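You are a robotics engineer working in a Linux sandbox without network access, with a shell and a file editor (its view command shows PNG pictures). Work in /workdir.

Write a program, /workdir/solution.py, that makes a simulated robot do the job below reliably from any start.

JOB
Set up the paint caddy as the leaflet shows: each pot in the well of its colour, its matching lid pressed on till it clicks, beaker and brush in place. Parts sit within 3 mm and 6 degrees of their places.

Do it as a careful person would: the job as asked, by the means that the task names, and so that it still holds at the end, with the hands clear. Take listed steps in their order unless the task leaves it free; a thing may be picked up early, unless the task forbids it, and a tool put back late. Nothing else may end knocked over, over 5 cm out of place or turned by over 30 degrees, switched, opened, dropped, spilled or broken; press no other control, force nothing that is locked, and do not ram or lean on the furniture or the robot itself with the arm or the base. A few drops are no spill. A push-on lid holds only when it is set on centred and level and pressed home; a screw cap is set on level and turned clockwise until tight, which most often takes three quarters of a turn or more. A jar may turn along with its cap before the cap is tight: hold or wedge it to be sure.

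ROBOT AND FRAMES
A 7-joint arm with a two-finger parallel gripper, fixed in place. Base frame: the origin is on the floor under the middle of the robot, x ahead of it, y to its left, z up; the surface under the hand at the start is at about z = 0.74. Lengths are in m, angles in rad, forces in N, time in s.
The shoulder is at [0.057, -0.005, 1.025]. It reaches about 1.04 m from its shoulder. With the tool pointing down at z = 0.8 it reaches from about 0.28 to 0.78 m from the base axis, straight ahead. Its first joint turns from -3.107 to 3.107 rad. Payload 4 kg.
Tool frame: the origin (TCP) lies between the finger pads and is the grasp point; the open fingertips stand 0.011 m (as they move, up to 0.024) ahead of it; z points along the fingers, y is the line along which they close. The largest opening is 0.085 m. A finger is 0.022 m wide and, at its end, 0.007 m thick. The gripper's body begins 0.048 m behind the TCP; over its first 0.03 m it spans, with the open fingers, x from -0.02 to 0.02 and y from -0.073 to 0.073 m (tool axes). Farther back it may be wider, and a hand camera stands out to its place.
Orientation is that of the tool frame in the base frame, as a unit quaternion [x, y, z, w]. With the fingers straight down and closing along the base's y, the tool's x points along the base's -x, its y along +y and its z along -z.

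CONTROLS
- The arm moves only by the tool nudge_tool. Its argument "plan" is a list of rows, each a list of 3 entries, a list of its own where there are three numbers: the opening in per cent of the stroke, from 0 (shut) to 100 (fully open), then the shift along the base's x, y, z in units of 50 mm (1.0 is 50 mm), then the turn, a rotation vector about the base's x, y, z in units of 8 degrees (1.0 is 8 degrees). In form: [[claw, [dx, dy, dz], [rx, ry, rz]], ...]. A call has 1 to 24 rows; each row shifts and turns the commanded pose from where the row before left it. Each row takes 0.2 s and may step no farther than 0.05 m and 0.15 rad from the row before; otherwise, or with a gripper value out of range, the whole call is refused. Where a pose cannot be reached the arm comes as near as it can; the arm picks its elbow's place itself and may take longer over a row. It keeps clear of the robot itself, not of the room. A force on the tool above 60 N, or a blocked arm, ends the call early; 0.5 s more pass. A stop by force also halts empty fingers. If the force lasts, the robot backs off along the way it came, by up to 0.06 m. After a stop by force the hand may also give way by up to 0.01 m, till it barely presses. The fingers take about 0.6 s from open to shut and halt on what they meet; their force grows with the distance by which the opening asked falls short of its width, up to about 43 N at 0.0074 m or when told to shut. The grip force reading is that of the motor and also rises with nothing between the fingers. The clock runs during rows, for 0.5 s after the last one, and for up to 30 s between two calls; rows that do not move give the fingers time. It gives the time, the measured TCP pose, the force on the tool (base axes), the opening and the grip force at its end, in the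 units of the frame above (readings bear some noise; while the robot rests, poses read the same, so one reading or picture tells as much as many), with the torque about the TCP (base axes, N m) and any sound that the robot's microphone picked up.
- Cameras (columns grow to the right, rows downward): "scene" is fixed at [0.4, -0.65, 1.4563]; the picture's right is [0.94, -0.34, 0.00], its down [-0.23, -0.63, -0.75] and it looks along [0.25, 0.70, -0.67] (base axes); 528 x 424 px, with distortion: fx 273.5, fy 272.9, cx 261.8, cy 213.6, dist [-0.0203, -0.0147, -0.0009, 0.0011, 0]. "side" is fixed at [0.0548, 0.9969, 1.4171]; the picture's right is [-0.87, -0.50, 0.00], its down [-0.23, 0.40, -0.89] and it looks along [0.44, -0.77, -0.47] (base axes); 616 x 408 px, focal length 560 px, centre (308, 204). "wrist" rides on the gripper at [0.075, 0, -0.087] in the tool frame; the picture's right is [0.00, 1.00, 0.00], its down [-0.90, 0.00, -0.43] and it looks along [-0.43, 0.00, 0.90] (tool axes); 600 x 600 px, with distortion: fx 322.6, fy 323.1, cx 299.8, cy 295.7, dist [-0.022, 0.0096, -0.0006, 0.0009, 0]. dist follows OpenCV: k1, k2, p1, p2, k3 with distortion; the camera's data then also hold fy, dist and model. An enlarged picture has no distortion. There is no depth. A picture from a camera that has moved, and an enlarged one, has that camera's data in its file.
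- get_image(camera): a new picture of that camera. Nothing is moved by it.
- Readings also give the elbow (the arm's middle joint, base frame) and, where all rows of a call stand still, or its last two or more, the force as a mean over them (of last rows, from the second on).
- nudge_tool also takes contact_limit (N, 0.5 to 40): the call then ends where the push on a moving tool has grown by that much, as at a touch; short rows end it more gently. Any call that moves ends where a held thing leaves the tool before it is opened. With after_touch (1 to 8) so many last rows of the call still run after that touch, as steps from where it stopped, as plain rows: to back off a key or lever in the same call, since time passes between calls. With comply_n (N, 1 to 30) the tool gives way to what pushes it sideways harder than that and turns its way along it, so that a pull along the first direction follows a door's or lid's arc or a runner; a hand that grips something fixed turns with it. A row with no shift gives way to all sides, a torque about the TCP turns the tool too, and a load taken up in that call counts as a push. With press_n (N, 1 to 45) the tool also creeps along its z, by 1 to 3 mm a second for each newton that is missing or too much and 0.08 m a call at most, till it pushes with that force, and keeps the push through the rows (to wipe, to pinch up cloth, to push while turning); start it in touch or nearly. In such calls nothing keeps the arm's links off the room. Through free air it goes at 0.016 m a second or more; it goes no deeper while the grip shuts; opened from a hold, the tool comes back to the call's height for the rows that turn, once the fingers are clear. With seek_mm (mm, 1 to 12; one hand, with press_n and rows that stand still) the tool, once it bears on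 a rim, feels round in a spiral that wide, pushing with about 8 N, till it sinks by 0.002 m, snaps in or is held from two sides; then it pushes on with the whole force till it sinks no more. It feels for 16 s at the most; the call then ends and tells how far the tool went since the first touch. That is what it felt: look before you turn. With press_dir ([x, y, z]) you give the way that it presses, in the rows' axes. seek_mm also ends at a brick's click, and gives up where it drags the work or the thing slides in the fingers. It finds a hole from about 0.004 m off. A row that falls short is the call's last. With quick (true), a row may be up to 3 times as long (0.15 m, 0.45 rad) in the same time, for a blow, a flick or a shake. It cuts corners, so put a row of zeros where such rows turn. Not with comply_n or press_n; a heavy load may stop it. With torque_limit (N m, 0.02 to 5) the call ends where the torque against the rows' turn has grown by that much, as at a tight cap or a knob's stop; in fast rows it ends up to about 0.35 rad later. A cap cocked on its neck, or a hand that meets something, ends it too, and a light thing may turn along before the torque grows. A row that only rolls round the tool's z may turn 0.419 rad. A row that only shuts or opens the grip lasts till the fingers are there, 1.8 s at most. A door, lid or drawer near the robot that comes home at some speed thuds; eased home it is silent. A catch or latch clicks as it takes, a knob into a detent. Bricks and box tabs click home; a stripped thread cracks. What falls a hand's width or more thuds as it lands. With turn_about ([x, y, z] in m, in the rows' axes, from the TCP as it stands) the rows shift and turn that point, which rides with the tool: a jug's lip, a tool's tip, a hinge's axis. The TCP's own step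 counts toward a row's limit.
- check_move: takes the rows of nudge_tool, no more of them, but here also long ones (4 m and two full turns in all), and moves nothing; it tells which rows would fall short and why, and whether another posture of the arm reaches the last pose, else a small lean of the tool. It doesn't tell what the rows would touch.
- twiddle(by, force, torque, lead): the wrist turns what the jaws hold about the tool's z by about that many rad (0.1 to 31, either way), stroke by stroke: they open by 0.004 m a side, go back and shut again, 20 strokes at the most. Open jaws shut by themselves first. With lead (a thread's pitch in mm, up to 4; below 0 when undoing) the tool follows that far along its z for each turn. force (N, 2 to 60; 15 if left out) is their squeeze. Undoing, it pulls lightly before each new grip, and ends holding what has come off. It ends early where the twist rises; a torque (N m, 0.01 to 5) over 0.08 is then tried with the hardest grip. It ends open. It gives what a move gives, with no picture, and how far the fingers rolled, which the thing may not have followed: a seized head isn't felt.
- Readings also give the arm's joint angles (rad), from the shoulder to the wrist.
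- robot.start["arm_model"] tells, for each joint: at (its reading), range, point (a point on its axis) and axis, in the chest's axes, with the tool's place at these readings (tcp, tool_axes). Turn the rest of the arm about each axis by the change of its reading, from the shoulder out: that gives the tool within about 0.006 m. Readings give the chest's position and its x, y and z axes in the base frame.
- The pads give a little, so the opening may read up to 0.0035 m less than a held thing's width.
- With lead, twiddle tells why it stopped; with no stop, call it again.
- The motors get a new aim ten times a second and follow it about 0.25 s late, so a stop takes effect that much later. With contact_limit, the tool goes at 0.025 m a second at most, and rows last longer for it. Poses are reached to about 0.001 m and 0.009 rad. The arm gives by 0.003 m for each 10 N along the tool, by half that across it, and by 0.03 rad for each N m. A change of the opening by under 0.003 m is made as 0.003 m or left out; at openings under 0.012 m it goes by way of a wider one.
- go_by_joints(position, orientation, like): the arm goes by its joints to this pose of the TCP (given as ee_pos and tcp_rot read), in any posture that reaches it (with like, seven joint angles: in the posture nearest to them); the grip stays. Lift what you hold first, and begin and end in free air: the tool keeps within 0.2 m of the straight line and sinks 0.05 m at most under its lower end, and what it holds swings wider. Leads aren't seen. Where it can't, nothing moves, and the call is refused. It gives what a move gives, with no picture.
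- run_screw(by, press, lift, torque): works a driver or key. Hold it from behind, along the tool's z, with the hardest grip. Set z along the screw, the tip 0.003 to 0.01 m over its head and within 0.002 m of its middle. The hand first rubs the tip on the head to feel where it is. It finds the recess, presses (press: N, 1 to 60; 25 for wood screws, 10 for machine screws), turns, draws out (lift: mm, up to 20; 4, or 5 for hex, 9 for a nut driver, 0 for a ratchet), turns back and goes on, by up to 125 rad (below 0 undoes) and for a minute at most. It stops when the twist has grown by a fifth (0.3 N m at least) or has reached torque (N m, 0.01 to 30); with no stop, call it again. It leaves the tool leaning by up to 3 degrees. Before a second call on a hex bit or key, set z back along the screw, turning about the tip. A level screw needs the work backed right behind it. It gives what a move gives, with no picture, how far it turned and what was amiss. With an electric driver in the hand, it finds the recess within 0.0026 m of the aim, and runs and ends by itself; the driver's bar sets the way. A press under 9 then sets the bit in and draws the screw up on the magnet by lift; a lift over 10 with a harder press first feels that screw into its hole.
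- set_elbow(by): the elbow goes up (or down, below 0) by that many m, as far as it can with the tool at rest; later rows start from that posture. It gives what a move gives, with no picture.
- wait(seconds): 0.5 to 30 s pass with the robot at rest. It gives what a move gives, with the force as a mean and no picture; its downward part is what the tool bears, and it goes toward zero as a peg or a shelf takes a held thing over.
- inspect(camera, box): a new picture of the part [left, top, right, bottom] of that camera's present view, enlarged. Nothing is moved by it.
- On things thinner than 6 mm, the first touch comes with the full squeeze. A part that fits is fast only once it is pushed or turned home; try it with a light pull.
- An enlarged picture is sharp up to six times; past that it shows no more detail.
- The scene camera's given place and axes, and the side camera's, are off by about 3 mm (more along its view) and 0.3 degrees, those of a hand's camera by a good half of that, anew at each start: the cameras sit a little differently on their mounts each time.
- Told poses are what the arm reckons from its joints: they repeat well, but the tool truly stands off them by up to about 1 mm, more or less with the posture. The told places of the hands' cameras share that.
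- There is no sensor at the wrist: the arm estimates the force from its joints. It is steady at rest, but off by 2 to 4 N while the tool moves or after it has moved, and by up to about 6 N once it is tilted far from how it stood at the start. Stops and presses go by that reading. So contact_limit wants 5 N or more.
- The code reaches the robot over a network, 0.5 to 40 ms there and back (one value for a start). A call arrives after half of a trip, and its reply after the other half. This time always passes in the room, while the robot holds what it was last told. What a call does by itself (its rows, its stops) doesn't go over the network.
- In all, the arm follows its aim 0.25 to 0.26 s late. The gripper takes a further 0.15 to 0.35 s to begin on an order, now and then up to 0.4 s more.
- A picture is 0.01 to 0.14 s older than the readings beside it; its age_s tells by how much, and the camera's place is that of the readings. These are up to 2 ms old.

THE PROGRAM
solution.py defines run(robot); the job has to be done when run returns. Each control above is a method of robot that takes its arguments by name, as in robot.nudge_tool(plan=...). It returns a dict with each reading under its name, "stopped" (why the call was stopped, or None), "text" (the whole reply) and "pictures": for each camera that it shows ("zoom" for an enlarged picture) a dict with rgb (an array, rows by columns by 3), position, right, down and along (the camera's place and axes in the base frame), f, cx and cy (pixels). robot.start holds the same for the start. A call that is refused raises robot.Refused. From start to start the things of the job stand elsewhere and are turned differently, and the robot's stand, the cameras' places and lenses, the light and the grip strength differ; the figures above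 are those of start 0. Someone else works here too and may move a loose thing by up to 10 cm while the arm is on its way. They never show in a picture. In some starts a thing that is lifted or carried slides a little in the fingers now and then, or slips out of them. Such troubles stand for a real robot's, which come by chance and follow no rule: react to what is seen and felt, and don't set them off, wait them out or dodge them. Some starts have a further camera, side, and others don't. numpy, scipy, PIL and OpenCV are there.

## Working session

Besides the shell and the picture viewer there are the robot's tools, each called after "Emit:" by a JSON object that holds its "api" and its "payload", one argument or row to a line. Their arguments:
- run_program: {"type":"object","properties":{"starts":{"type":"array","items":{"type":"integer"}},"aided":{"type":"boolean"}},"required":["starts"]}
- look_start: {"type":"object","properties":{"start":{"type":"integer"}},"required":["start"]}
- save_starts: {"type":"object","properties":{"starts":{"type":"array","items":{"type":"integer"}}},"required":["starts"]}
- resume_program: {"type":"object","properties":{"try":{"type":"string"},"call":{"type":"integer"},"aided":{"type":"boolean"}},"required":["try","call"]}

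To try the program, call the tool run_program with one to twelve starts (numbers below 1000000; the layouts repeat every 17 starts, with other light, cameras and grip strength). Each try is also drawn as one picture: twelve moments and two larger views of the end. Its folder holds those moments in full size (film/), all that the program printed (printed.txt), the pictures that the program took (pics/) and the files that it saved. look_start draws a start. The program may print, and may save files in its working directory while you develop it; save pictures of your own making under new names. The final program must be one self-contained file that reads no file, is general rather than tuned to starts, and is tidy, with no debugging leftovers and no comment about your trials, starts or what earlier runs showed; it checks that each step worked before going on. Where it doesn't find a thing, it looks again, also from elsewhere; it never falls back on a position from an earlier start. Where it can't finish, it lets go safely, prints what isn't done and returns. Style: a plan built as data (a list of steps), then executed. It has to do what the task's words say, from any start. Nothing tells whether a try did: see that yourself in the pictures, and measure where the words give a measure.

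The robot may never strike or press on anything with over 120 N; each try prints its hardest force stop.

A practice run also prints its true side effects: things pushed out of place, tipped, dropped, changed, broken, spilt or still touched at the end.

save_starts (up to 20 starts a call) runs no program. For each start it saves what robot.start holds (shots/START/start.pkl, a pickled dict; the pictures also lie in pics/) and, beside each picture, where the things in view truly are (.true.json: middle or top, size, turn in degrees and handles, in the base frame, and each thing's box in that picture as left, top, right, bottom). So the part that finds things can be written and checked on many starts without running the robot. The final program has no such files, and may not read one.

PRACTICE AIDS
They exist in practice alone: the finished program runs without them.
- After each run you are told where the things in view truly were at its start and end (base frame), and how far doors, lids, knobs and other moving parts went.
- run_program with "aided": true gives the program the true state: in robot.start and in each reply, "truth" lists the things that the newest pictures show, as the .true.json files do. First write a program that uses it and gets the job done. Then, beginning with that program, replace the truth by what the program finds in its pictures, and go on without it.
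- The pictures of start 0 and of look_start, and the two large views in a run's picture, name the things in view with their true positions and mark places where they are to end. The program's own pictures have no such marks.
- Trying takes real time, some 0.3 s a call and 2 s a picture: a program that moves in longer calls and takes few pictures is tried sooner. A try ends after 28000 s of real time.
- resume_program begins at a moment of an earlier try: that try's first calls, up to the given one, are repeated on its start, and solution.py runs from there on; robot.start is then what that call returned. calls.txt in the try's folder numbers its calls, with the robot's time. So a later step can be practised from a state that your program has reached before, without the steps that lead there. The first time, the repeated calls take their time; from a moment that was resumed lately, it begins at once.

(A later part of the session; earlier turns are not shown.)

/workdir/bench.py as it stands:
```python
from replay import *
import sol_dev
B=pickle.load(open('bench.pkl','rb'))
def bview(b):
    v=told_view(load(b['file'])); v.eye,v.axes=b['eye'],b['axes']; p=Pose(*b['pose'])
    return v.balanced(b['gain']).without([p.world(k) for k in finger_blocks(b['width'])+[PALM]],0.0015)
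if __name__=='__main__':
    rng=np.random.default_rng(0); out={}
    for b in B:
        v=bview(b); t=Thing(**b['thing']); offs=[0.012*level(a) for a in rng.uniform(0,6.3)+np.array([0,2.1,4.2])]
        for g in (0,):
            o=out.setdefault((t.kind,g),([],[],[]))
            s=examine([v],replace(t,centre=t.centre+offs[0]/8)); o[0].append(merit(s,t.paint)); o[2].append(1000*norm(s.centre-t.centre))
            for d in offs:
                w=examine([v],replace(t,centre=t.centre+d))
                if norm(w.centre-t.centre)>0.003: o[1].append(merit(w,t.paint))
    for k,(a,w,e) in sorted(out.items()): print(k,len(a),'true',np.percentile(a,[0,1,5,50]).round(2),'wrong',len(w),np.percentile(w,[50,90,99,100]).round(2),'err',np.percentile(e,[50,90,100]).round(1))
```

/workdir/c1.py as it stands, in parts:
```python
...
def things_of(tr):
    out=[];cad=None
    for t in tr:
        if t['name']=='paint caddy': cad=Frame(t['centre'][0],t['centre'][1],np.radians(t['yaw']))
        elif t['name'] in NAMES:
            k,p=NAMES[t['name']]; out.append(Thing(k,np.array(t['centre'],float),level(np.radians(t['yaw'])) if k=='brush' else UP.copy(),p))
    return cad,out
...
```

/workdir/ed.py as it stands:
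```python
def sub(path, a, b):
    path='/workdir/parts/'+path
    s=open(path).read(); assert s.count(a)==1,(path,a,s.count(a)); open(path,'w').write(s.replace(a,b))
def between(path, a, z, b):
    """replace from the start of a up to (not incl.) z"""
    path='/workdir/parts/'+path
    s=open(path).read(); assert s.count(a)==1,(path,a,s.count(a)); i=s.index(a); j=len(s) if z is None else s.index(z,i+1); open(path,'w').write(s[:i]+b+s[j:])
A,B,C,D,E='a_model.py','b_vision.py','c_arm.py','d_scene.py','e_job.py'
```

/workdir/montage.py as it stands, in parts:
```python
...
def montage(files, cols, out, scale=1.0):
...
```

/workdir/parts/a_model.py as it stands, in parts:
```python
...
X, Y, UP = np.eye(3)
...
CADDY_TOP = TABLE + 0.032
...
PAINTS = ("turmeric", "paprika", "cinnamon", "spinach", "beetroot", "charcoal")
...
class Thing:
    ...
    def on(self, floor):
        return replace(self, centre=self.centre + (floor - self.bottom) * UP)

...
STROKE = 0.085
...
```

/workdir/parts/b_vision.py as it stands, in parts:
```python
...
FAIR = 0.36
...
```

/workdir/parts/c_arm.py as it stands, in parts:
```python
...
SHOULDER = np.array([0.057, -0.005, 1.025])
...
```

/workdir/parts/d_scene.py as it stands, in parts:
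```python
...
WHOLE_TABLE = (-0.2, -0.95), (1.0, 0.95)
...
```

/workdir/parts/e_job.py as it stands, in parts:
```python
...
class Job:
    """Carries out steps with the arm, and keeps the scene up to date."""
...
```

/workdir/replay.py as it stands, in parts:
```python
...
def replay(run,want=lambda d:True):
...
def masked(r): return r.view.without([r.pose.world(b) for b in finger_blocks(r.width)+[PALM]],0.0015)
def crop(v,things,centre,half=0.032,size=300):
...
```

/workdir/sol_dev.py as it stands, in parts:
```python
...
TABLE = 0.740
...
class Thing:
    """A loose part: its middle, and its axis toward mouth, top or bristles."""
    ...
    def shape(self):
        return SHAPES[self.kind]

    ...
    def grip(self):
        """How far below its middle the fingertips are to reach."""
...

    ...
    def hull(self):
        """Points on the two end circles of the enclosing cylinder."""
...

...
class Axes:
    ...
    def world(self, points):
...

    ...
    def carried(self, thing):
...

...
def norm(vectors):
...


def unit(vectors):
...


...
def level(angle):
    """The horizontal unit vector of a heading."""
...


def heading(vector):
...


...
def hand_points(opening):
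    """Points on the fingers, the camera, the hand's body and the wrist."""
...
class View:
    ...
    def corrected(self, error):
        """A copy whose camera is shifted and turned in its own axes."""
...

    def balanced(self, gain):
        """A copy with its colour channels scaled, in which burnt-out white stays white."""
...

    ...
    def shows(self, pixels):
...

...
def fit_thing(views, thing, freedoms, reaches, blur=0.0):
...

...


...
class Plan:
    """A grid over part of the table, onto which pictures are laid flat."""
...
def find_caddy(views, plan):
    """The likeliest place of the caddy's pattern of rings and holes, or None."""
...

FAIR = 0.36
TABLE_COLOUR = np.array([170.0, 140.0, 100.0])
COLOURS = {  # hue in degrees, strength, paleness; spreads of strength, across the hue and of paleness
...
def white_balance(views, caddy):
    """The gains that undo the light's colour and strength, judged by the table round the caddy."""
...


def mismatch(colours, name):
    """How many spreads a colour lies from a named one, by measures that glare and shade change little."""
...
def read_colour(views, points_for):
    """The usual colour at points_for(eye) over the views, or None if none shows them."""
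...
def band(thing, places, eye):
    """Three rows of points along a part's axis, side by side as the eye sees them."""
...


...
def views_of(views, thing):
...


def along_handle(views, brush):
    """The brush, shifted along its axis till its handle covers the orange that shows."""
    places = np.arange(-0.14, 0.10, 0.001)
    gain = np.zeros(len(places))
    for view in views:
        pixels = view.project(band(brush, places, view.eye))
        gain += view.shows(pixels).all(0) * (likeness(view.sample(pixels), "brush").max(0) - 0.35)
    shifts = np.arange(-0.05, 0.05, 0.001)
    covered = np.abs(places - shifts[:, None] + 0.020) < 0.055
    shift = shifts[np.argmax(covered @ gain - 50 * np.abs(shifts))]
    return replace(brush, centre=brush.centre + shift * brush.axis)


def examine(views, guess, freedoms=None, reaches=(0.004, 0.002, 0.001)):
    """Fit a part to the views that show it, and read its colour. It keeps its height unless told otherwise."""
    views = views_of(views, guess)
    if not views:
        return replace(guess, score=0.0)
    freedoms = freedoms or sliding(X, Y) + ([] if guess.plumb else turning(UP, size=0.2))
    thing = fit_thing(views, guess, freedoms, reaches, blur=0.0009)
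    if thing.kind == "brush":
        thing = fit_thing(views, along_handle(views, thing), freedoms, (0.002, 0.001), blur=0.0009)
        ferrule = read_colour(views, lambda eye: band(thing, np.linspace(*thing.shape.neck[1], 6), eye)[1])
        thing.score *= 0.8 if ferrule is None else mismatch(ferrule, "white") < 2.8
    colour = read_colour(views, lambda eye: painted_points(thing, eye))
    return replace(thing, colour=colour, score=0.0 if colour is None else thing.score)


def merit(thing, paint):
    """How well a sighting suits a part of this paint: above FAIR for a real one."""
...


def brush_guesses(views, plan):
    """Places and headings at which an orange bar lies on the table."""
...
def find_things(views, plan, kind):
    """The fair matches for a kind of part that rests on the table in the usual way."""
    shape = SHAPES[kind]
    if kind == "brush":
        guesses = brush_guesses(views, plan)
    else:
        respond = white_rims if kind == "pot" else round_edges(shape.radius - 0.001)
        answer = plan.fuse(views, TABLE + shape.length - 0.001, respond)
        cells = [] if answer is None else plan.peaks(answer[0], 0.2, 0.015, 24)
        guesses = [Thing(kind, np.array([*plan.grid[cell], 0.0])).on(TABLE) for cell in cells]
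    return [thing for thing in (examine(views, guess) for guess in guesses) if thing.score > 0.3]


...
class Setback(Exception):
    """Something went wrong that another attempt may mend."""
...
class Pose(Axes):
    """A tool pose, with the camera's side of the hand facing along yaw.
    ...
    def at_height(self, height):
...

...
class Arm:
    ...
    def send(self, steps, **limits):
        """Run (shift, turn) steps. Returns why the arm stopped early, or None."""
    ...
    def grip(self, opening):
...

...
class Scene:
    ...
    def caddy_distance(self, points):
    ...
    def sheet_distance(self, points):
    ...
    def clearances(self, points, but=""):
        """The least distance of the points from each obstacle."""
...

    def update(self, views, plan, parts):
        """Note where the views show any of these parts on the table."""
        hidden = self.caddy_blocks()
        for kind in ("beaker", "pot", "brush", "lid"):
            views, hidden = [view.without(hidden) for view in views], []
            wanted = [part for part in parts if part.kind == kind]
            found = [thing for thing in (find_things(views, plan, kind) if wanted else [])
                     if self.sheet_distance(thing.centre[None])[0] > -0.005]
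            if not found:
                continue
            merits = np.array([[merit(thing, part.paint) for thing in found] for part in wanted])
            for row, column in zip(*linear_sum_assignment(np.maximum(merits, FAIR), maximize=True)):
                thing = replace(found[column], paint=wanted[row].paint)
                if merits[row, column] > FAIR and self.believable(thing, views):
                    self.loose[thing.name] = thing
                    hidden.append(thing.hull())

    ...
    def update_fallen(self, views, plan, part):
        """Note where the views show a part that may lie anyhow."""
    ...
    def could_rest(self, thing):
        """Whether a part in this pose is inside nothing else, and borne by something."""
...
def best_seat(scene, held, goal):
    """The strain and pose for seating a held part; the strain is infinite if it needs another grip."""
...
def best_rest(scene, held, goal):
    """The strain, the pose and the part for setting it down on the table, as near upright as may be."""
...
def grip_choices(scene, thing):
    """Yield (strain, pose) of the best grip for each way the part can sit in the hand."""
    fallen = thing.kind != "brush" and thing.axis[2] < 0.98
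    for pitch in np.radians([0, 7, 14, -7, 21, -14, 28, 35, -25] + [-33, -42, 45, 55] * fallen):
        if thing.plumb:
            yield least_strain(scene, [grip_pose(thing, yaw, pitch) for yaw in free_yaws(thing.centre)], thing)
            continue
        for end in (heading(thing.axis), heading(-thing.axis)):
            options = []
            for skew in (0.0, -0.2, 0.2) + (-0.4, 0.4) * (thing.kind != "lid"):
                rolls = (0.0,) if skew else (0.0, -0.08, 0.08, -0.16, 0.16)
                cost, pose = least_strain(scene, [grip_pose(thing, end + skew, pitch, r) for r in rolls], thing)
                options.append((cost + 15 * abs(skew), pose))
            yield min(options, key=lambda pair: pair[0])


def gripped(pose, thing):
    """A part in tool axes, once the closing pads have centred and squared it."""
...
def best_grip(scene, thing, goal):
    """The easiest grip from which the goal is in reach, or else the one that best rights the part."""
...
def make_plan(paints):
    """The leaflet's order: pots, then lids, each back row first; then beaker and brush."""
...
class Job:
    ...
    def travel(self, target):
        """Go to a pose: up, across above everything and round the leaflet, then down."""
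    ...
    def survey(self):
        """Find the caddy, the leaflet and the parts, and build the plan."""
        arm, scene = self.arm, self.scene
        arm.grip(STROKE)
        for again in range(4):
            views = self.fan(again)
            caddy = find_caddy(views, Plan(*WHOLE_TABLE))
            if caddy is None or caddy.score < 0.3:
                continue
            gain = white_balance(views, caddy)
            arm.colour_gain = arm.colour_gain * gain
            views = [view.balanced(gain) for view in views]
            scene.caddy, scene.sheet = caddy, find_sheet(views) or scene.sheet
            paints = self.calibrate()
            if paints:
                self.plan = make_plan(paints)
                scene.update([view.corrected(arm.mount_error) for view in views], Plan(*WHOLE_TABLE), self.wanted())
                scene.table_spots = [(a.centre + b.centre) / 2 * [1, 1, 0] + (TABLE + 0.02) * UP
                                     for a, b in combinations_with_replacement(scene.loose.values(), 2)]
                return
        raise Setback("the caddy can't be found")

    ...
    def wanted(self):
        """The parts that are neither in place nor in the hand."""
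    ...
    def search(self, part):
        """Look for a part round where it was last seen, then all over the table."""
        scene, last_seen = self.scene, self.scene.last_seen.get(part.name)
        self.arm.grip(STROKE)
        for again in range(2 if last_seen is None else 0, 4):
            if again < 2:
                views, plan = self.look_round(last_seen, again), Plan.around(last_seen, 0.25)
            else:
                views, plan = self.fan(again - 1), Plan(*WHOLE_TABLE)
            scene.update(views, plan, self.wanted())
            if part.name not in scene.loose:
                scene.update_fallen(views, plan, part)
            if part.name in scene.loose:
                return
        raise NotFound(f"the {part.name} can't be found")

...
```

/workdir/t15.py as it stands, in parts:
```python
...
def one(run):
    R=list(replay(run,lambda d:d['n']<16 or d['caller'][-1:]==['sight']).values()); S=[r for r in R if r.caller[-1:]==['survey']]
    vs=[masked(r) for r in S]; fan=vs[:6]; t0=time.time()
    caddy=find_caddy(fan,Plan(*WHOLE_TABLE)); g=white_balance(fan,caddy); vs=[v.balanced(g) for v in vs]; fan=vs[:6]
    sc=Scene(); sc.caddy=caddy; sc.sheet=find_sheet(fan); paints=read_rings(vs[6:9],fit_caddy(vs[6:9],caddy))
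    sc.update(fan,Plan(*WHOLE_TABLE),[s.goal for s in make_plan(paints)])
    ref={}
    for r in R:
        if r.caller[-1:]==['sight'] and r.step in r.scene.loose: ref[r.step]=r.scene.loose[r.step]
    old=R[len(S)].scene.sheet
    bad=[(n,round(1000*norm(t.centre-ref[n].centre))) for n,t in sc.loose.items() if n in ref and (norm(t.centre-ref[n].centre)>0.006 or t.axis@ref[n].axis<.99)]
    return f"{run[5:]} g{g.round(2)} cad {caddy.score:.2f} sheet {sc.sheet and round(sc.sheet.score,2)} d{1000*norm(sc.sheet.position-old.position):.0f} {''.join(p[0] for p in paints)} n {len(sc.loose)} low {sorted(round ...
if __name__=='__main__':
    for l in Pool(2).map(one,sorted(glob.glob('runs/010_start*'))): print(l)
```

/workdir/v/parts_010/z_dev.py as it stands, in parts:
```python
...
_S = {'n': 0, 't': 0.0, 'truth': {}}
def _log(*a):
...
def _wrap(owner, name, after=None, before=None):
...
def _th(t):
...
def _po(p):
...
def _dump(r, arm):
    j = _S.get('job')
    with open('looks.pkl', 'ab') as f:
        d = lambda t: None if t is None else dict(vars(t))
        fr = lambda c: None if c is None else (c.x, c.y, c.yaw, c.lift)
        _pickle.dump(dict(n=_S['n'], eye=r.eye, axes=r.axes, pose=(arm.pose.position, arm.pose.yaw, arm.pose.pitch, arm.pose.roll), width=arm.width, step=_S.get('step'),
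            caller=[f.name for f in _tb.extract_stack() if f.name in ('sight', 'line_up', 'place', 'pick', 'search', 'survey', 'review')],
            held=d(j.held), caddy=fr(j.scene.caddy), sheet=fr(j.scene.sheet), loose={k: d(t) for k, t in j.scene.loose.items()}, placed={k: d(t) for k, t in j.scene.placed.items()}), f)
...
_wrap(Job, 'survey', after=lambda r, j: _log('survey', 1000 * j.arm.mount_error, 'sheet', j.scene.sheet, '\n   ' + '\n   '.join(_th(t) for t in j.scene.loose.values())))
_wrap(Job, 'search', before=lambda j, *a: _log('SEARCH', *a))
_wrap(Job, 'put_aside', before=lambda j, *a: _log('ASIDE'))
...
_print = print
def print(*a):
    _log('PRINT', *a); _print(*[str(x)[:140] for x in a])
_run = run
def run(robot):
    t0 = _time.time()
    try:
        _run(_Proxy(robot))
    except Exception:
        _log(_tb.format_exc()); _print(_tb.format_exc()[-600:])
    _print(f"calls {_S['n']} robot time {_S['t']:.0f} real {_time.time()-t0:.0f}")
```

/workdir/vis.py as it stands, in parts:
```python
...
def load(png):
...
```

```bash
cd /workdir && export OMP_NUM_THREADS=1; sed -i "s/d\['n'\]<16 or d\['caller'\]\[-1:\]==\['sight'\]/d['caller'][-1:] in (['sight'],['survey'])/" t15.py && python3 t15.py; cat > t16.py <<'EOF'
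from bench import *
from c1 import things_of
for b in B:
    t=Thing(**b['thing'])
    if t.kind=='brush':
        k=re.search(r'start(\d+)',b['file']).group(1); tr=[x for f in glob.glob(f'shots/{k}/pics/*.true.json') for x in things_of(json.load(open(f))['things'])[1] if x.kind=='brush'][0]
        v=bview(b); s=examine([v],t); print(k,'h%.0f'%(1000*(v.eye[2]-TABLE)),int(np.sign((v.eye-t.centre)@t.axis)),'old %.1f new %.1f side %.1f merit %.2f'%(1000*(t.centre-tr.centre)@t.axis,1000*(s.centre-tr.centre)@t.axis,1000*np.cross(s.centre-tr.centre,t.axis)[2],merit(s,'')),end=' | ')
    elif merit(examine([bview(b)],t),t.paint)<0.4: print('\nLOW',b['file'],t.name)
EOF
python3 t16.py
```

```text
010_start10 g[0.99 0.97 0.98] cad 0.89 sheet 0.8100000023841858 d0 tpcsbc n 14 low [0.54, 0.55, 0.56] miss [] off [] 9s
010_start11 g[0.95 0.93 0.93] cad 0.89 sheet 0.7900000214576721 d0 tpcsbc n 14 low [0.58, 0.58, 0.59] miss [] off [] 9s
010_start12 g[1.   0.96 0.94] cad 0.80 sheet 0.800000011920929 d5 tpcsbc n 14 low [0.45, 0.46, 0.47] miss [] off [] 9s
010_start13 g[0.8  0.94 1.06] cad 0.72 sheet 0.7799999713897705 d81 tpcsbc n 14 low [0.37, 0.52, 0.52] miss [] off [('brush', 709)] 9s
010_start14 g[0.96 1.05 1.12] cad 0.86 sheet 0.7799999713897705 d21 tpcsbc n 14 low [0.51, 0.55, 0.56] miss [] off [] 9s
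010_start15 g[0.86 0.87 0.86] cad 0.97 sheet 0.8700000047683716 d0 tpcsbc n 14 low [0.65, 0.65, 0.7] miss [] off [('brush', 6)] 9s
010_start16 g[1.02 0.98 0.92] cad 0.88 sheet 0.8399999737739563 d0 tpcsbc n 14 low [0.36, 0.42, 0.47] miss [] off [('turmeric pot', 83)] 9s
010_start5 g[0.94 0.92 0.91] cad 0.49 sheet 0.800000011920929 d5 tpcsbc n 13 low [0.42, 0.44, 0.46] miss ['brush'] off [('paprika pot', 87)] 9s
010_start6 g[1.16 1.13 1.14] cad 0.77 sheet 0.8100000023841858 d0 tpcsbc n 14 low [0.56, 0.57, 0.57] miss [] off [] 9s
010_start7 g[1.04 1.05 0.96] cad 0.65 sheet 0.7599999904632568 d5 tpcsbc n 14 low [0.44, 0.48, 0.48] miss [] off [('turmeric pot', 76)] 9s
010_start8 g[0.87 0.9  0.91] cad 0.61 sheet 0.7900000214576721 d0 tpcsbc n 14 low [0.41, 0.44, 0.47] miss [] off [] 9s
010_start9 g[1.03 1.01 1.01] cad 0.86 sheet 0.7699999809265137 d0 tpcsbc n 14 low [0.46, 0.49, 0.54] miss [] off [] 7s
1 h195 -1 old -1.1 new 4.5 side 0.5 merit 0.57 | 1 h136 -1 old -1.1 new -0.3 side 0.5 merit 0.77 | 2 h211 -1 old -0.1 new 0.5 side -0.2 merit 0.79 | 2 h155 -1 old -0.1 new 0.8 side -0.2 merit 0.80 | 3 h197 -1 old -1.1 new 2.5 side -0.5 merit 0.58 | 3 h139 -1 old -1.1 new -0.1 side -0.5 merit 0.79 | 
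LOW runs/009_start4/pics/048_wrist.png turmeric pot
4 h217 -1 old -0.5 new 0.1 side 0.2 merit 0.77 | 4 h164 1 old -0.5 new -0.3 side 0.4 merit 0.77 | 10 h208 -1 old -0.6 new 0.1 side -0.1 merit 0.76 | 10 h152 -1 old -0.6 new 3.3 side -0.4 merit 0.58 | 12 h202 1 old -0.7 new -0.7 side 1.2 merit 0.80 | 12 h144 1 old -0.7 new -1.1 side 0.8 merit 0.82 | 14 h199 -1 old -0.9 new 0.1 side -0.3 merit 0.78 | 14 h141 -1 old -0.9 new 0.4 side -0.4 merit 0.79 | 16 h214 -1 old 0.0 new 0.8 side 0.8 merit 0.76 | 16 h157 -1 old 0.0 new 0.7 side 0.9 merit 0.77 | 5 h203 1 old 0.2 new 0.3 side 0.6 merit 0.79 | 5 h145 1 old 0.2 new -0.6 side 0.7 merit 0.73 | 6 h214 -1 old -0.7 new -0.0 side -0.8 merit 0.75 | 6 h159 -1 old -0.7 new 2.1 side -1.1 merit 0.57 | 7 h194 -1 old -0.8 new 0.2 side -0.1 merit 0.77 | 7 h136 -1 old -0.8 new 0.1 side -0.2 merit 0.80 | 9 h200 -1 old -1.1 new -0.1 side -0.4 merit 0.76 | 9 h141 -1 old -1.1 new -0.1 side -0.4 merit 0.78 | 
```

```bash
cd /workdir && cat > /tmp/e6.py <<'EOF'
from ed import *
sub(B,'''        thing = fit_thing(views, along_handle(views, thing), freedoms, (0.002, 0.001), blur=0.0009)
''','''        middle = along_handle(views, thing)
        guesses = [replace(thing, centre=middle + shift * thing.axis) for shift in (-0.005, 0.0, 0.005)]
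        thing = max([thing] + [fit_thing(views, guess, freedoms, (0.003, 0.002, 0.001), blur=0.0009)
                               for guess in guesses], key=lambda fit: fit.score)
''')
sub(B,'"""The brush, shifted along its axis till its handle covers the orange that shows."""','"""The middle of the brush, shifted along its axis till its handle covers the orange that shows."""')
sub(B,'''    shift = shifts[np.argmax(covered @ gain - 50 * np.abs(shifts))]
    return replace(brush, centre=brush.centre + shift * brush.axis)''','''    return brush.centre + shifts[np.argmax(covered @ gain - 50 * np.abs(shifts))] * brush.axis''')
EOF
PYTHONPATH=. python3 /tmp/e6.py; export OMP_NUM_THREADS=1; python3 t16.py | tr '|' '\n' | awk '{print $7, $11}' | tr '\n' ';'; cat > t17.py <<'EOF'
from replay import *
from c1 import things_of
ims=[]
for k in (13,5,16,8):
    run=f'runs/010_start{k}'
    fan=[masked(r) for r in replay(run,lambda d:d['caller'][-1:]==['survey']).values()][:6]
    caddy=find_caddy(fan,Plan(*WHOLE_TABLE)); g=white_balance(fan,caddy); fan=[v.balanced(g) for v in fan]
    tr=[x for f in glob.glob(f'shots/{k}/pics/*.true.json') for x in things_of(json.load(open(f))['things'])[1] if x.kind=='brush'][0]
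    print('\n',k,tr.centre,tr.axis)
    for gs in brush_guesses(fan,Plan(*WHOLE_TABLE))+[tr]:
        t=examine(fan,gs); vs=views_of(fan,t); f=read_colour(vs, lambda eye: band(t, np.linspace(*t.shape.neck[1], 6), eye)[1])
        print('  ',(1000*(t.centre-tr.centre)).round(),round(t.axis@tr.axis,2),'sc %.2f merit %.2f'%(t.score,merit(t,'')),len(vs),None if f is None else (f.round(),round(float(mismatch(f,'white')),1)), None if t.colour is None else t.colour.round())
    ims+=[crop(v,[tr],tr.centre,0.09,250) for v in views_of(fan,tr)[:2]]
montage(ims,4,'v/a.png')
EOF
python3 t17.py
```

```text
-0.1 0.75;-0.3 0.78;0.5 0.79;0.7 0.81;-0.1 0.74;-0.2 0.80; ; ;0.1 0.76;-0.3 0.78;0.1 0.75;-0.2 0.75;-0.7 0.79;-1.1 0.82;0.1 0.78;0.3 0.79;0.8 0.76;0.7 0.78;0.3 0.79;-0.6 0.73;-0.0 0.75;-0.2 0.78;0.2 0.77;0.0 0.81;-0.1 0.76;-0.1 0.79; ;
 13 [0.741 0.269 0.747] [-0.6428  0.766   0.    ]
   [ 3.  1. -0.] 1.0 sc 0.45 merit 0.38 3 (array([202., 204., 204.], dtype=float32), 0.8) [203. 146.  78.]
   [ 28. -30.  -0.] -1.0 sc 0.00 merit -0.08 3 (array([169., 140.,  99.], dtype=float32), 3.8) [203. 147.  78.]
   [  97. -304.   -0.] 0.69 sc 0.29 merit 0.09 2 (array([178., 165., 145.], dtype=float32), 2.3) [165. 116.  88.]
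   [  95. -341.   -0.] -0.8 sc 0.30 merit 0.09 2 (array([198., 203., 202.], dtype=float32), 1.1) [161. 117.  82.]
   [  86. -426.   -0.] 0.87 sc 0.23 merit -0.08 3 (array([203., 203., 203.], dtype=float32), 0.7) [150. 118.  84.]
   [  94. -472.   -0.] -0.86 sc 0.23 merit -0.06 3 (array([202., 203., 202.], dtype=float32), 0.6) [151. 117.  83.]
   [3. 1. 0.] 1.0 sc 0.45 merit 0.37 3 (array([202., 204., 204.], dtype=float32), 0.8) [203. 146.  78.]

 5 [0.471 0.345 0.747] [-0.2079 -0.9781  0.    ]
   [ 7. 42. -0.] -1.0 sc 0.00 merit -0.06 3 (array([168., 138.,  98.], dtype=float32), 3.8) [213. 152.  96.]
   [-1.  1. -0.] 1.0 sc 0.34 merit 0.27 3 (array([195., 192., 197.], dtype=float32), 1.2) [213. 153.  98.]
   [ 337. -295.   -0.] -0.99 sc 0.50 merit 0.21 2 (array([204., 202., 199.], dtype=float32), 0.5) [146. 111.  79.]
   [ 334. -335.   -0.] 0.99 sc 0.51 merit 0.22 2 (array([207., 206., 204.], dtype=float32), 0.4) [147. 111.  79.]
   [  -79. -1098.    -0.] 0.2 sc 0.00 merit -0.20 2 (array([121., 115.,  65.], dtype=float32), 3.9) [183. 143.  87.]
   [  -41. -1099.    -0.] -0.2 sc 0.00 merit -0.19 2 (array([175., 145., 106.], dtype=float32), 3.7) [183. 142.  86.]
   [-1.  1.  0.] 1.0 sc 0.32 merit 0.26 3 (array([196., 193., 197.], dtype=float32), 1.2) [213. 153.  98.]

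 16 [0.76  0.205 0.747] [-0.9659  0.2588  0.    ]
   [-2.  2. -0.] 1.0 sc 0.41 merit 0.38 3 (array([212., 204., 198.], dtype=float32), 1.1) [222. 128.  61.]
   [35. -8. -0.] -1.0 sc 0.00 merit -0.03 3 (array([151., 118.,  83.], dtype=float32), 3.9) [221. 128.  60.]
   [  64. -236.   -0.] -0.03 sc 0.28 merit 0.08 2 (array([220., 208., 199.], dtype=float32), 1.5) [165. 118.  89.]
   [  52. -277.   -0.] 0.02 sc 0.28 merit 0.12 2 (array([210., 200., 192.], dtype=float32), 1.3) [166. 113.  82.]
   [  26. -381.   -0.] 0.12 sc 0.32 merit 0.05 3 (array([221., 211., 204.], dtype=float32), 1.3) [152. 114.  84.]
   [  21. -415.   -0.] -0.12 sc 0.36 merit 0.08 3 (array([232., 227., 223.], dtype=float32), 1.0) [152. 115.  84.]
   [-2.  2.  0.] 1.0 sc 0.43 merit 0.40 3 (array([212., 204., 199.], dtype=float32), 1.1) [222. 128.  61.]

 8 [0.494 0.399 0.747] [-0.342  -0.9397  0.    ]
   [15. 43. -0.] -1.0 sc 0.00 merit -0.04 3 (array([180., 144.,  96.], dtype=float32), 4.1) [218. 153.  84.]
   [ 1.  6. -0.] 1.0 sc 0.46 merit 0.41 3 (array([215., 221., 221.], dtype=float32), 1.2) [219. 154.  84.]
   [ 351. -410.   -0.] -0.95 sc 0.30 merit 0.11 2 (array([193., 177., 155.], dtype=float32), 2.3) [173. 125.  95.]
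   [ 350. -449.   -0.] 0.95 sc 0.30 merit 0.15 2 (array([216., 216., 213.], dtype=float32), 0.5) [177. 125.  89.]
   [ 353. -544.   -0.] -0.9 sc 0.27 merit 0.03 2 (array([196., 190., 182.], dtype=float32), 1.2) [159. 120.  87.]
   [ 359. -577.   -0.] 0.88 sc 0.26 merit -0.15 3 (array([216., 218., 215.], dtype=float32), 0.8) [153. 127.  95.]
   [1. 6. 0.] 1.0 sc 0.46 merit 0.41 3 (array([215., 220., 221.], dtype=float32), 1.2) [219. 155.  84.]
```

```bash
cd /workdir && cat > /tmp/e7.py <<'EOF'
from ed import *
sub(B,'FAIR = 0.36\n','FAIR, FAINT = 0.36, 0.2\n')
sub(B,'if thing.score > 0.3]','if thing.score > FAINT]')
sub(B,'"""The fair matches for a kind of part','"""The matches for a kind of part')
sub(D,'def update(self, views, plan, parts):','def update(self, views, plan, parts, least=FAIR):')
sub(D,'np.maximum(merits, FAIR)','np.maximum(merits, least)')
sub(D,'if merits[row, column] > FAIR and','if merits[row, column] > least and')
sub(E,'''                scene.update([view.corrected(arm.mount_error) for view in views], Plan(*WHOLE_TABLE), self.wanted())
''','''                views = [view.corrected(arm.mount_error) for view in views]
                scene.update(views, Plan(*WHOLE_TABLE), self.wanted(), FAINT)
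''')
sub(E,'''                scene.update_fallen(views, plan, part)
''','''                scene.update_fallen(views, plan, part)
            if part.name not in scene.loose and again == 3:
                scene.update(views, plan, [part], FAINT)
''')
Z='z_dev.py'
sub(Z,"('sight', 'line_up', 'place', 'pick', 'search', 'survey', 'review')","('sight', 'line_up', 'place', 'pick', 'search', 'survey', 'review', 'is_home', 'press_with_fingertips')")
sub(Z,"_wrap(Job, 'search', before=lambda j, *a: _log('SEARCH', *a))","_wrap(Job, 'search', before=lambda j, p: _log('SEARCH', p.name, j.scene.last_seen.get(p.name)), after=lambda r, j, p: _log('FOUND', _th(j.scene.loose[p.name])))\n_wrap(globals(), 'find_fallen', after=lambda r, v, pl, p: _log('fallen', len(r), *['\\n      ' + _th(t) + ' rest %d' % _S['job'].scene.could_rest(t) for k, t in enumerate(r) if all(norm(t.centre - u.centre) > 0.002 or t.axis @ u.axis < 0.98 for u in r[:k])][:5]))\n_wrap(globals(), 'best_rest', after=lambda r, *a: _log('rest', round(float(r[0]), 1), _po(r[1]), _th(r[2])))")
sub(Z,"_log('PRINT', *a); _print(*[str(x)[:140] for x in a])","_log('PRINT', *a)\n    if not str(a[0]).startswith('Setback'): _print(*[str(x)[:140] for x in a])\n    else: _S['sb'] = _S.get('sb', 0) + 1")
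sub(Z,'''f"calls {_S['n']}''','''f"setbacks {_S.get('sb', 0)} calls {_S['n']}''')
EOF
PYTHONPATH=. python3 /tmp/e7.py; cat > parts/drop.txt <<'EOF'

_rng = np.random.default_rng(SEED)
_dropped = set()
_place = Job.place
def _drop_place(j, step):
    if step.name not in _dropped:
        _dropped.add(step.name)
        _rng = np.random.default_rng([SEED, len(_dropped), int(1e4 * abs(j.scene.caddy.y))])
        if _rng.random() < CHANCE[step.goal.kind]:
            a, c = j.arm, j.scene.caddy
            start, goal = a.pose.position, c.world(step.goal.centre)
            share = _rng.uniform(0, 1) ** 1.3
            p = start + share * (goal - start)
            pitch = a.pose.pitch + (_rng.uniform(0.3, 1.0) if _rng.random() < TILT else 0)
            pose = Pose(p, heading(p - SHOULDER), min(pitch, 1.0)).at_height(0.865)
            if pose.reach < 0.01 or j.scene.sheet_distance(pose.world(hand_points(STROKE))).min() < 0.01:
                pose = replace(a.pose, position=pose.position) if share < 0.1 else Pose(pose.position, heading(p - SHOULDER), 0.2)
            j.travel(pose)
            _log('DROP', step.name, _po(a.pose))
            a.claw = 100.0
            d = unit((goal - start) * [1, 1, 0]) * 0.012 * (share > 0.15)
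            a.send([(d, np.zeros(3))] * 3)
            a.grip(0.0)
            raise Setback('dev drop')
    return _place(j, step)
Job.place = _drop_place
EOF
cat > build.sh <<'EOF'
#!/bin/bash
cd /workdir
if [ "$1" = final ]; then cat parts/[a-y]*.py > solution.py; else cat parts/*.py > solution.py; fi
if [ "$1" = drop ]; then echo "$2" >> solution.py; cat parts/drop.txt >> solution.py; fi
python3 -c "import ast;ast.parse(open('solution.py').read())" && python3 -c "import solution" && wc -l solution.py
EOF
./build.sh drop "SEED=1; TILT=0.7; CHANCE=dict(pot=0.5,lid=0.8,beaker=1,brush=1)"; cp -r parts v/parts_013; python3 -m pyflakes solution.py 2>&1 | head
```

```text
1862 solution.py
python3.13: No module named pyflakes
```

Emit:
{"api": "run_program", "payload": {
  "starts": [0,6,9]
}}

```text
start 0: the program ran to its end; ended at 39 s after 20 calls; force stops 0; side effects: none; picture: runs/016_start0/film.png
truly, at the start (base frame, m): paint caddy middle [0.655, 0.029, 0.764], turned 4.0 degrees; turmeric paint pot middle [0.826, 0.257, 0.763], turned -22.0 degrees; paprika paint pot middle [0.454, 0.08, 0.763], turned 21.0 degrees; cinnamon paint pot middle [0.576, 0.218, 0.763], turned -68.0 degrees; spinach paint pot middle [0.577, 0.294, 0.763], turned 24.0 degrees; beetroot paint pot middle [0.388, 0.282, 0.763], turned -164.0 degrees; charcoal paint pot middle [0.655, 0.351, 0.763], turned -145.0 degrees; water beaker middle [0.541, -0.232, 0.771], turned 85.0 degrees; chubby paintbrush middle [0.691, 0.195, 0.747], turned 153.0 degrees; turmeric pot lid middle [0.635, -0.347, 0.747], turned 6.0 degrees; paprika pot lid middle [0.613, -0.163, 0.747], turned -97.0 degrees; cinnamon pot lid middle [0.458, -0.039, 0.747], turned -163.0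 degrees; spinach pot lid middle [0.715, -0.181, 0.747], turned -176.0 degrees; beetroot pot lid middle [0.752, -0.289, 0.747], turned -71.0 degrees; charcoal pot lid middle [0.495, -0.384, 0.747], turned 132.0 degrees
truly, at the end (base frame, m): paint caddy middle [0.655, 0.029, 0.764], turned 4.0 degrees; turmeric paint pot middle [0.826, 0.257, 0.763], turned -22.0 degrees; paprika paint pot middle [0.454, 0.08, 0.763], turned 21.0 degrees; cinnamon paint pot middle [0.576, 0.218, 0.763], turned -68.0 degrees; spinach paint pot middle [0.577, 0.294, 0.763], turned 24.0 degrees; beetroot paint pot middle [0.388, 0.282, 0.763], turned -164.0 degrees; charcoal paint pot middle [0.655, 0.351, 0.763], turned -145.0 degrees; water beaker middle [0.541, -0.232, 0.771], turned 85.0 degrees; chubby paintbrush middle [0.691, 0.195, 0.747], turned 153.0 degrees; turmeric pot lid middle [0.635, -0.347, 0.747], turned 6.0 degrees; paprika pot lid middle [0.613, -0.163, 0.747], turned -97.0 degrees; cinnamon pot lid middle [0.458, -0.039, 0.747], turned -163.0 degrees; spinach pot lid middle [0.715, -0.181, 0.747], turned -176.0 degrees; beetroot pot lid middle [0.752, -0.289, 0.747], turned -71.0 degrees; charcoal pot lid middle [0.495, -0.384, 0.747], turned 132.0 degrees; leaflet middle [0.965, -0.034, 0.873], turned -90.0 degrees
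line 1480, in approach
    grip = best_grip(scene, thing, scene.caddy.carried(step.goal))
  File "solution.py", line 1783, in g
    r = f(*a, **k)
  File "solution.py", line 1260, in best_grip
    for cost, pose in grip_choices(scene, thing):
                      ~~~~~~~~~~~~^^^^^^^^^^^^^^
  File "solution.py", line 1238, in grip_choices
    for pitch in np.radians([0, 7, 14, -7, 21, -14, 28, 35, -25] + [-33, -42, 45, 55] * fallen):
                                                                   ~~~~~~~~~~~~~~~~~~~^~~~~~~~
TypeError: can't multiply sequence by non-int of type 'numpy.bool'

setbacks 0 calls 20 robot time 39 real 49

start 6: the program ran to its end; ended at 39 s after 20 calls; force stops 0; side effects: none; picture: runs/016_start6/film.png
truly, at the start (base frame, m): paint caddy middle [0.47, -0.399, 0.764], turned -135.0 degrees; turmeric paint pot middle [0.561, -0.51, 0.763], turned 47.0 degrees; paprika paint pot middle [0.512, -0.573, 0.763], turned 93.0 degrees; cinnamon paint pot middle [0.661, -0.395, 0.763], turned 97.0 degrees; spinach paint pot middle [0.414, -0.237, 0.763], turned 130.0 degrees; beetroot paint pot middle [0.607, -0.002, 0.763], turned 66.0 degrees; charcoal paint pot middle [0.581, -0.233, 0.763], turned -30.0 degrees; water beaker middle [0.451, -0.646, 0.771], turned -163.0 degrees; chubby paintbrush middle [0.777, -0.149, 0.747], turned 131.0 degrees; turmeric pot lid middle [0.167, -0.374, 0.747], turned -23.0 degrees; paprika pot lid middle [0.302, -0.704, 0.747], turned 115.0 degrees; cinnamon pot lid middle [0.239, -0.479, 0.747], turned -88.0 degrees; spinach pot lid middle [0.147, -0.606, 0.747], turned -95.0 degrees; beetroot pot lid middle [0.3, -0.324, 0.747], turned -170.0 degrees; charcoal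 pot lid middle [0.2, -0.7, 0.747], turned -23.0 degrees
truly, at the end (base frame, m): paint caddy middle [0.47, -0.399, 0.764], turned -135.0 degrees; turmeric paint pot middle [0.561, -0.51, 0.763], turned 47.0 degrees; paprika paint pot middle [0.512, -0.573, 0.763], turned 93.0 degrees; cinnamon paint pot middle [0.661, -0.395, 0.763], turned 97.0 degrees; spinach paint pot middle [0.414, -0.237, 0.763], turned 130.0 degrees; beetroot paint pot middle [0.607, -0.002, 0.763], turned 66.0 degrees; charcoal paint pot middle [0.581, -0.233, 0.763], turned -30.0 degrees; water beaker middle [0.451, -0.646, 0.771], turned -163.0 degrees; chubby paintbrush middle [0.777, -0.149, 0.747], turned 131.0 degrees; turmeric pot lid middle [0.167, -0.374, 0.747], turned -23.0 degrees; paprika pot lid middle [0.302, -0.704, 0.747], turned 115.0 degrees; cinnamon pot lid middle [0.239, -0.479, 0.747], turned -88.0 degrees; spinach pot lid middle [0.147, -0.606, 0.747], turned -95.0 degrees; beetroot pot lid middle [0.3, -0.324, 0.747], turned -170.0 degrees; charcoal pot lid middle [0.2, -0.7, 0.747], turned -23.0 degrees; leaflet middle [0.741, -0.609, 0.873], turned -141.0 degrees
line 1480, in approach
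    grip = best_grip(scene, thing, scene.caddy.carried(step.goal))
  File "solution.py", line 1783, in g
    r = f(*a, **k)
  File "solution.py", line 1260, in best_grip
    for cost, pose in grip_choices(scene, thing):
                      ~~~~~~~~~~~~^^^^^^^^^^^^^^
  File "solution.py", line 1238, in grip_choices
    for pitch in np.radians([0, 7, 14, -7, 21, -14, 28, 35, -25] + [-33, -42, 45, 55] * fallen):
                                                                   ~~~~~~~~~~~~~~~~~~~^~~~~~~~
TypeError: can't multiply sequence by non-int of type 'numpy.bool'

setbacks 0 calls 20 robot time 39 real 52

start 9: the program ran to its end; ended at 39 s after 20 calls; force stops 0; side effects: none; picture: runs/016_start9/film.png
truly, at the start (base frame, m): paint caddy middle [0.565, 0.1, 0.764], turned -90.0 degrees; turmeric paint pot middle [0.571, 0.293, 0.763], turned 54.0 degrees; paprika paint pot middle [0.437, 0.224, 0.763], turned 10.0 degrees; cinnamon paint pot middle [0.666, 0.532, 0.763], turned -64.0 degrees; spinach paint pot middle [0.731, 0.119, 0.763], turned 39.0 degrees; beetroot paint pot middle [0.388, 0.43, 0.763], turned -94.0 degrees; charcoal paint pot middle [0.69, 0.204, 0.763], turned 176.0 degrees; water beaker middle [0.43, -0.081, 0.771], turned -174.0 degrees; chubby paintbrush middle [0.426, 0.324, 0.747], turned 148.0 degrees; turmeric pot lid middle [0.448, -0.203, 0.747], turned -103.0 degrees; paprika pot lid middle [0.621, -0.086, 0.747], turned 70.0 degrees; cinnamon pot lid middle [0.509, -0.324, 0.747], turned -111.0 degrees; spinach pot lid middle [0.714, -0.136, 0.747], turned -178.0 degrees; beetroot pot lid middle [0.359, 0.09, 0.747], turned -147.0 degrees; charcoal pot lid middle [0.51, -0.109, 0.747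], turned 67.0 degrees
truly, at the end (base frame, m): paint caddy middle [0.565, 0.1, 0.764], turned -90.0 degrees; turmeric paint pot middle [0.571, 0.293, 0.763], turned 54.0 degrees; paprika paint pot middle [0.437, 0.224, 0.763], turned 10.0 degrees; cinnamon paint pot middle [0.666, 0.532, 0.763], turned -64.0 degrees; spinach paint pot middle [0.731, 0.119, 0.763], turned 39.0 degrees; beetroot paint pot middle [0.388, 0.43, 0.763], turned -94.0 degrees; charcoal paint pot middle [0.69, 0.204, 0.763], turned 176.0 degrees; water beaker middle [0.43, -0.081, 0.771], turned -174.0 degrees; chubby paintbrush middle [0.426, 0.324, 0.747], turned 148.0 degrees; turmeric pot lid middle [0.448, -0.203, 0.747], turned -103.0 degrees; paprika pot lid middle [0.621, -0.086, 0.747], turned 70.0 degrees; cinnamon pot lid middle [0.509, -0.324, 0.747], turned -111.0 degrees; spinach pot lid middle [0.714, -0.136, 0.747], turned -178.0 degrees; beetroot pot lid middle [0.359, 0.09, 0.747], turned -147.0 degrees; charcoal pot lid middle [0.51, -0.109, 0.747], turned 67.0 degrees; leaflet middle [0.886, 0.059, 0.873], turned -94.0 degrees
line 1480, in approach
    grip = best_grip(scene, thing, scene.caddy.carried(step.goal))
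  File "solution.py", line 1783, in g
    r = f(*a, **k)
  File "solution.py", line 1260, in best_grip
    for cost, pose in grip_choices(scene, thing):
                      ~~~~~~~~~~~~^^^^^^^^^^^^^^
  File "solution.py", line 1238, in grip_choices
    for pitch in np.radians([0, 7, 14, -7, 21, -14, 28, 35, -25] + [-33, -42, 45, 55] * fallen):
                                                                   ~~~~~~~~~~~~~~~~~~~^~~~~~~~
TypeError: can't multiply sequence by non-int of type 'numpy.bool'

setbacks 0 calls 20 robot time 39 real 51
```

```bash
cd /workdir && cat > /tmp/e8.py <<'EOF'
from ed import *
sub(D,'''    fallen = thing.kind != "brush" and thing.axis[2] < 0.98
    for pitch in np.radians([0, 7, 14, -7, 21, -14, 28, 35, -25] + [-33, -42, 45, 55] * fallen):
''','''    pitches = [0, 7, 14, -7, 21, -14, 28, 35, -25]
    if thing.kind != "brush" and thing.axis[2] < 0.98:
        pitches += [-33, -42, 45, 55]
    for pitch in np.radians(pitches):
''')
EOF
PYTHONPATH=. python3 /tmp/e8.py; cat > t18.py <<'EOF'
from replay import *
from multiprocessing import Pool
from itertools import combinations_with_replacement
def one(run):
    R=list(replay(run,lambda d:d['caller'][-1:]==['line_up']).values()); rng=np.random.default_rng(len(R)); out=[]
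    S0=R[0].scene; spots=[(a.centre+b.centre)/2*[1,1,0]+(TABLE+0.02)*UP for a,b in combinations_with_replacement(S0.loose.values(),2)]
    plan={s.name:s for s in make_plan(PAINTS)}; seen=set()
    for r in R:
        if r.step in seen: continue
        seen.add(r.step); sc=r.scene; sc.table_spots=spots; goal=sc.caddy.carried(plan[r.step].goal); start=(S0.loose.get(r.step) or goal).centre
        for k in range(100):
            mode=rng.choice(['lying','flip'] if goal.kind=='lid' else ['lying'])
            p=start+(goal.centre-start)*rng.uniform(0,1)**1.3+rng.normal(size=3)*0.03
            t=replace(goal,centre=p,axis=level(rng.uniform(0,6.3)) if mode=='lying' else -UP).on(TABLE)
            if sc.caddy_distance(t.centre[None])[0]<0.004: t=t.on(CADDY_TOP); mode+='C'
            if sc.clearances(t.hull(),t.name).min()>-0.0005: break
        t0=time.time(); trail=[]
        try:
            for n in range(5):
                sc.loose[t.name]=t; g=best_grip(sc,t,goal); held=gripped(g,t); trail.append('%.0f'%np.degrees(g.pitch)); del sc.loose[t.name]
                if np.isfinite(best_seat(sc,held,goal)[0]): trail.append('OK'); break
                c,pose,t=best_rest(sc,held,goal)
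                if np.isinf(c): trail.append('NOROOM'); break
                trail.append('>%.0f'%np.degrees(pose.pitch)); tilt=np.degrees(np.arccos(t.axis[2])); tip=np.degrees(np.arctan(t.shape.radius*2/t.shape.length))
                t=replace(t,axis=UP if tilt<tip-5 else -UP if tilt>180-tip else unit(t.axis*[1,1,0])).on(TABLE)
        except Setback as e: trail.append('NOGRIP sheet %.0f cad %.0f near %.0f r %.2f'%(1000*sc.sheet_distance(t.centre[None])[0],1000*sc.caddy_distance(t.centre[None])[0],1000*sc.clearances(t.centre[None],t.name)[2:-1].min(initial=1),norm(t.centre[:2])))
        out.append((goal.kind,str(mode),' '.join(trail),time.time()-t0))
    return out
if __name__=='__main__':
    from collections import Counter
    O=sum(Pool(2).map(one,sorted(glob.glob('runs/010_start*'))),[])
    print(sorted(Counter((k,m,t.count('>') if t.endswith('OK') else -1) for k,m,t,_ in O).items())); print('time',np.percentile([o[3] for o in O],[50,100]))
    for o in O:
        if not o[2].endswith('OK') or o[2].count('>')>2: print(o[:3])
    print(Counter(o[2] for o in O).most_common(8))
EOF
OMP_NUM_THREADS=1 python3 t18.py
```

```text
[(('beaker', 'lying', -1), 1), (('beaker', 'lying', 1), 6), (('beaker', 'lying', 2), 1), (('beaker', 'lyingC', 1), 4), (('brush', 'lying', 0), 7), (('brush', 'lyingC', -1), 1), (('brush', 'lyingC', 0), 2), (('lid', 'flip', 2), 24), (('lid', 'flip', 3), 1), (('lid', 'flipC', 2), 12), (('lid', 'lying', -1), 6), (('lid', 'lying', 1), 17), (('lid', 'lyingC', -1), 1), (('lid', 'lyingC', 1), 6), (('pot', 'lying', -1), 4), (('pot', 'lying', 1), 39), (('pot', 'lying', 2), 1), (('pot', 'lying', 3), 1), (('pot', 'lyingC', -1), 1), (('pot', 'lyingC', 1), 21), (('pot', 'lyingC', 2), 3)]
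time [1.4911 3.6871]
('lid', 'lying', 'NOGRIP sheet 129 cad 275 near 148 r 0.84')
('lid', 'lyingC', 'NOGRIP sheet 225 cad 20 near 15 r 0.58')
('lid', 'lying', 'NOGRIP sheet 360 cad 23 near 36 r 0.44')
('lid', 'lying', 'NOGRIP sheet 339 cad 21 near 71 r 0.46')
('pot', 'lying', 'NOGRIP sheet 121 cad 25 near 48 r 0.69')
('pot', 'lying', 'NOGRIP sheet 99 cad 21 near 46 r 0.77')
('lid', 'flip', '7 >-45 -42 >57 35 >-27 0 OK')
('pot', 'lying', 'NOGRIP sheet 289 cad 27 near 156 r 0.46')
('lid', 'lying', 'NOGRIP sheet 175 cad 34 near 105 r 0.62')
('beaker', 'lying', '-33 >57 -33 >57 -33 >57 -33 >57 -33 >57')
('lid', 'lying', 'NOGRIP sheet 266 cad 24 near 74 r 0.48')
('brush', 'lyingC', 'NOGRIP sheet 305 cad 7 near -2 r 0.49')
('pot', 'lying', 'NOGRIP sheet 117 cad 23 near 76 r 0.67')
('pot', 'lying', '-33 >57 -33 >57 -33 >57 14 OK')
('pot', 'lyingC', 'NOGRIP sheet 133 cad 19 near 12 r 0.66')
('lid', 'lying', 'NOGRIP sheet 302 cad 30 near 83 r 0.46')
[('-33 >57 0 OK', 28), ('-42 >57 -33 >34 0 OK', 24), ('-25 >57 0 OK', 14), ('-33 >34 0 OK', 13), ('-14 >57 0 OK', 9), ('45 >-45 0 OK', 7), ('0 >57 0 OK', 6), ('0 OK', 6)]/workdir/t18.py:24: RuntimeWarning: invalid value encountered in arccos
  trail.append('>%.0f'%np.degrees(pose.pitch)); tilt=np.degrees(np.arccos(t.axis[2])); tip=np.degrees(np.arctan(t.shape.radius*2/t.shape.length))
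/workdir/t18.py:24: RuntimeWarning: invalid value encountered in arccos
  trail.append('>%.0f'%np.degrees(pose.pitch)); tilt=np.degrees(np.arccos(t.axis[2])); tip=np.degrees(np.arctan(t.shape.radius*2/t.shape.length))
```

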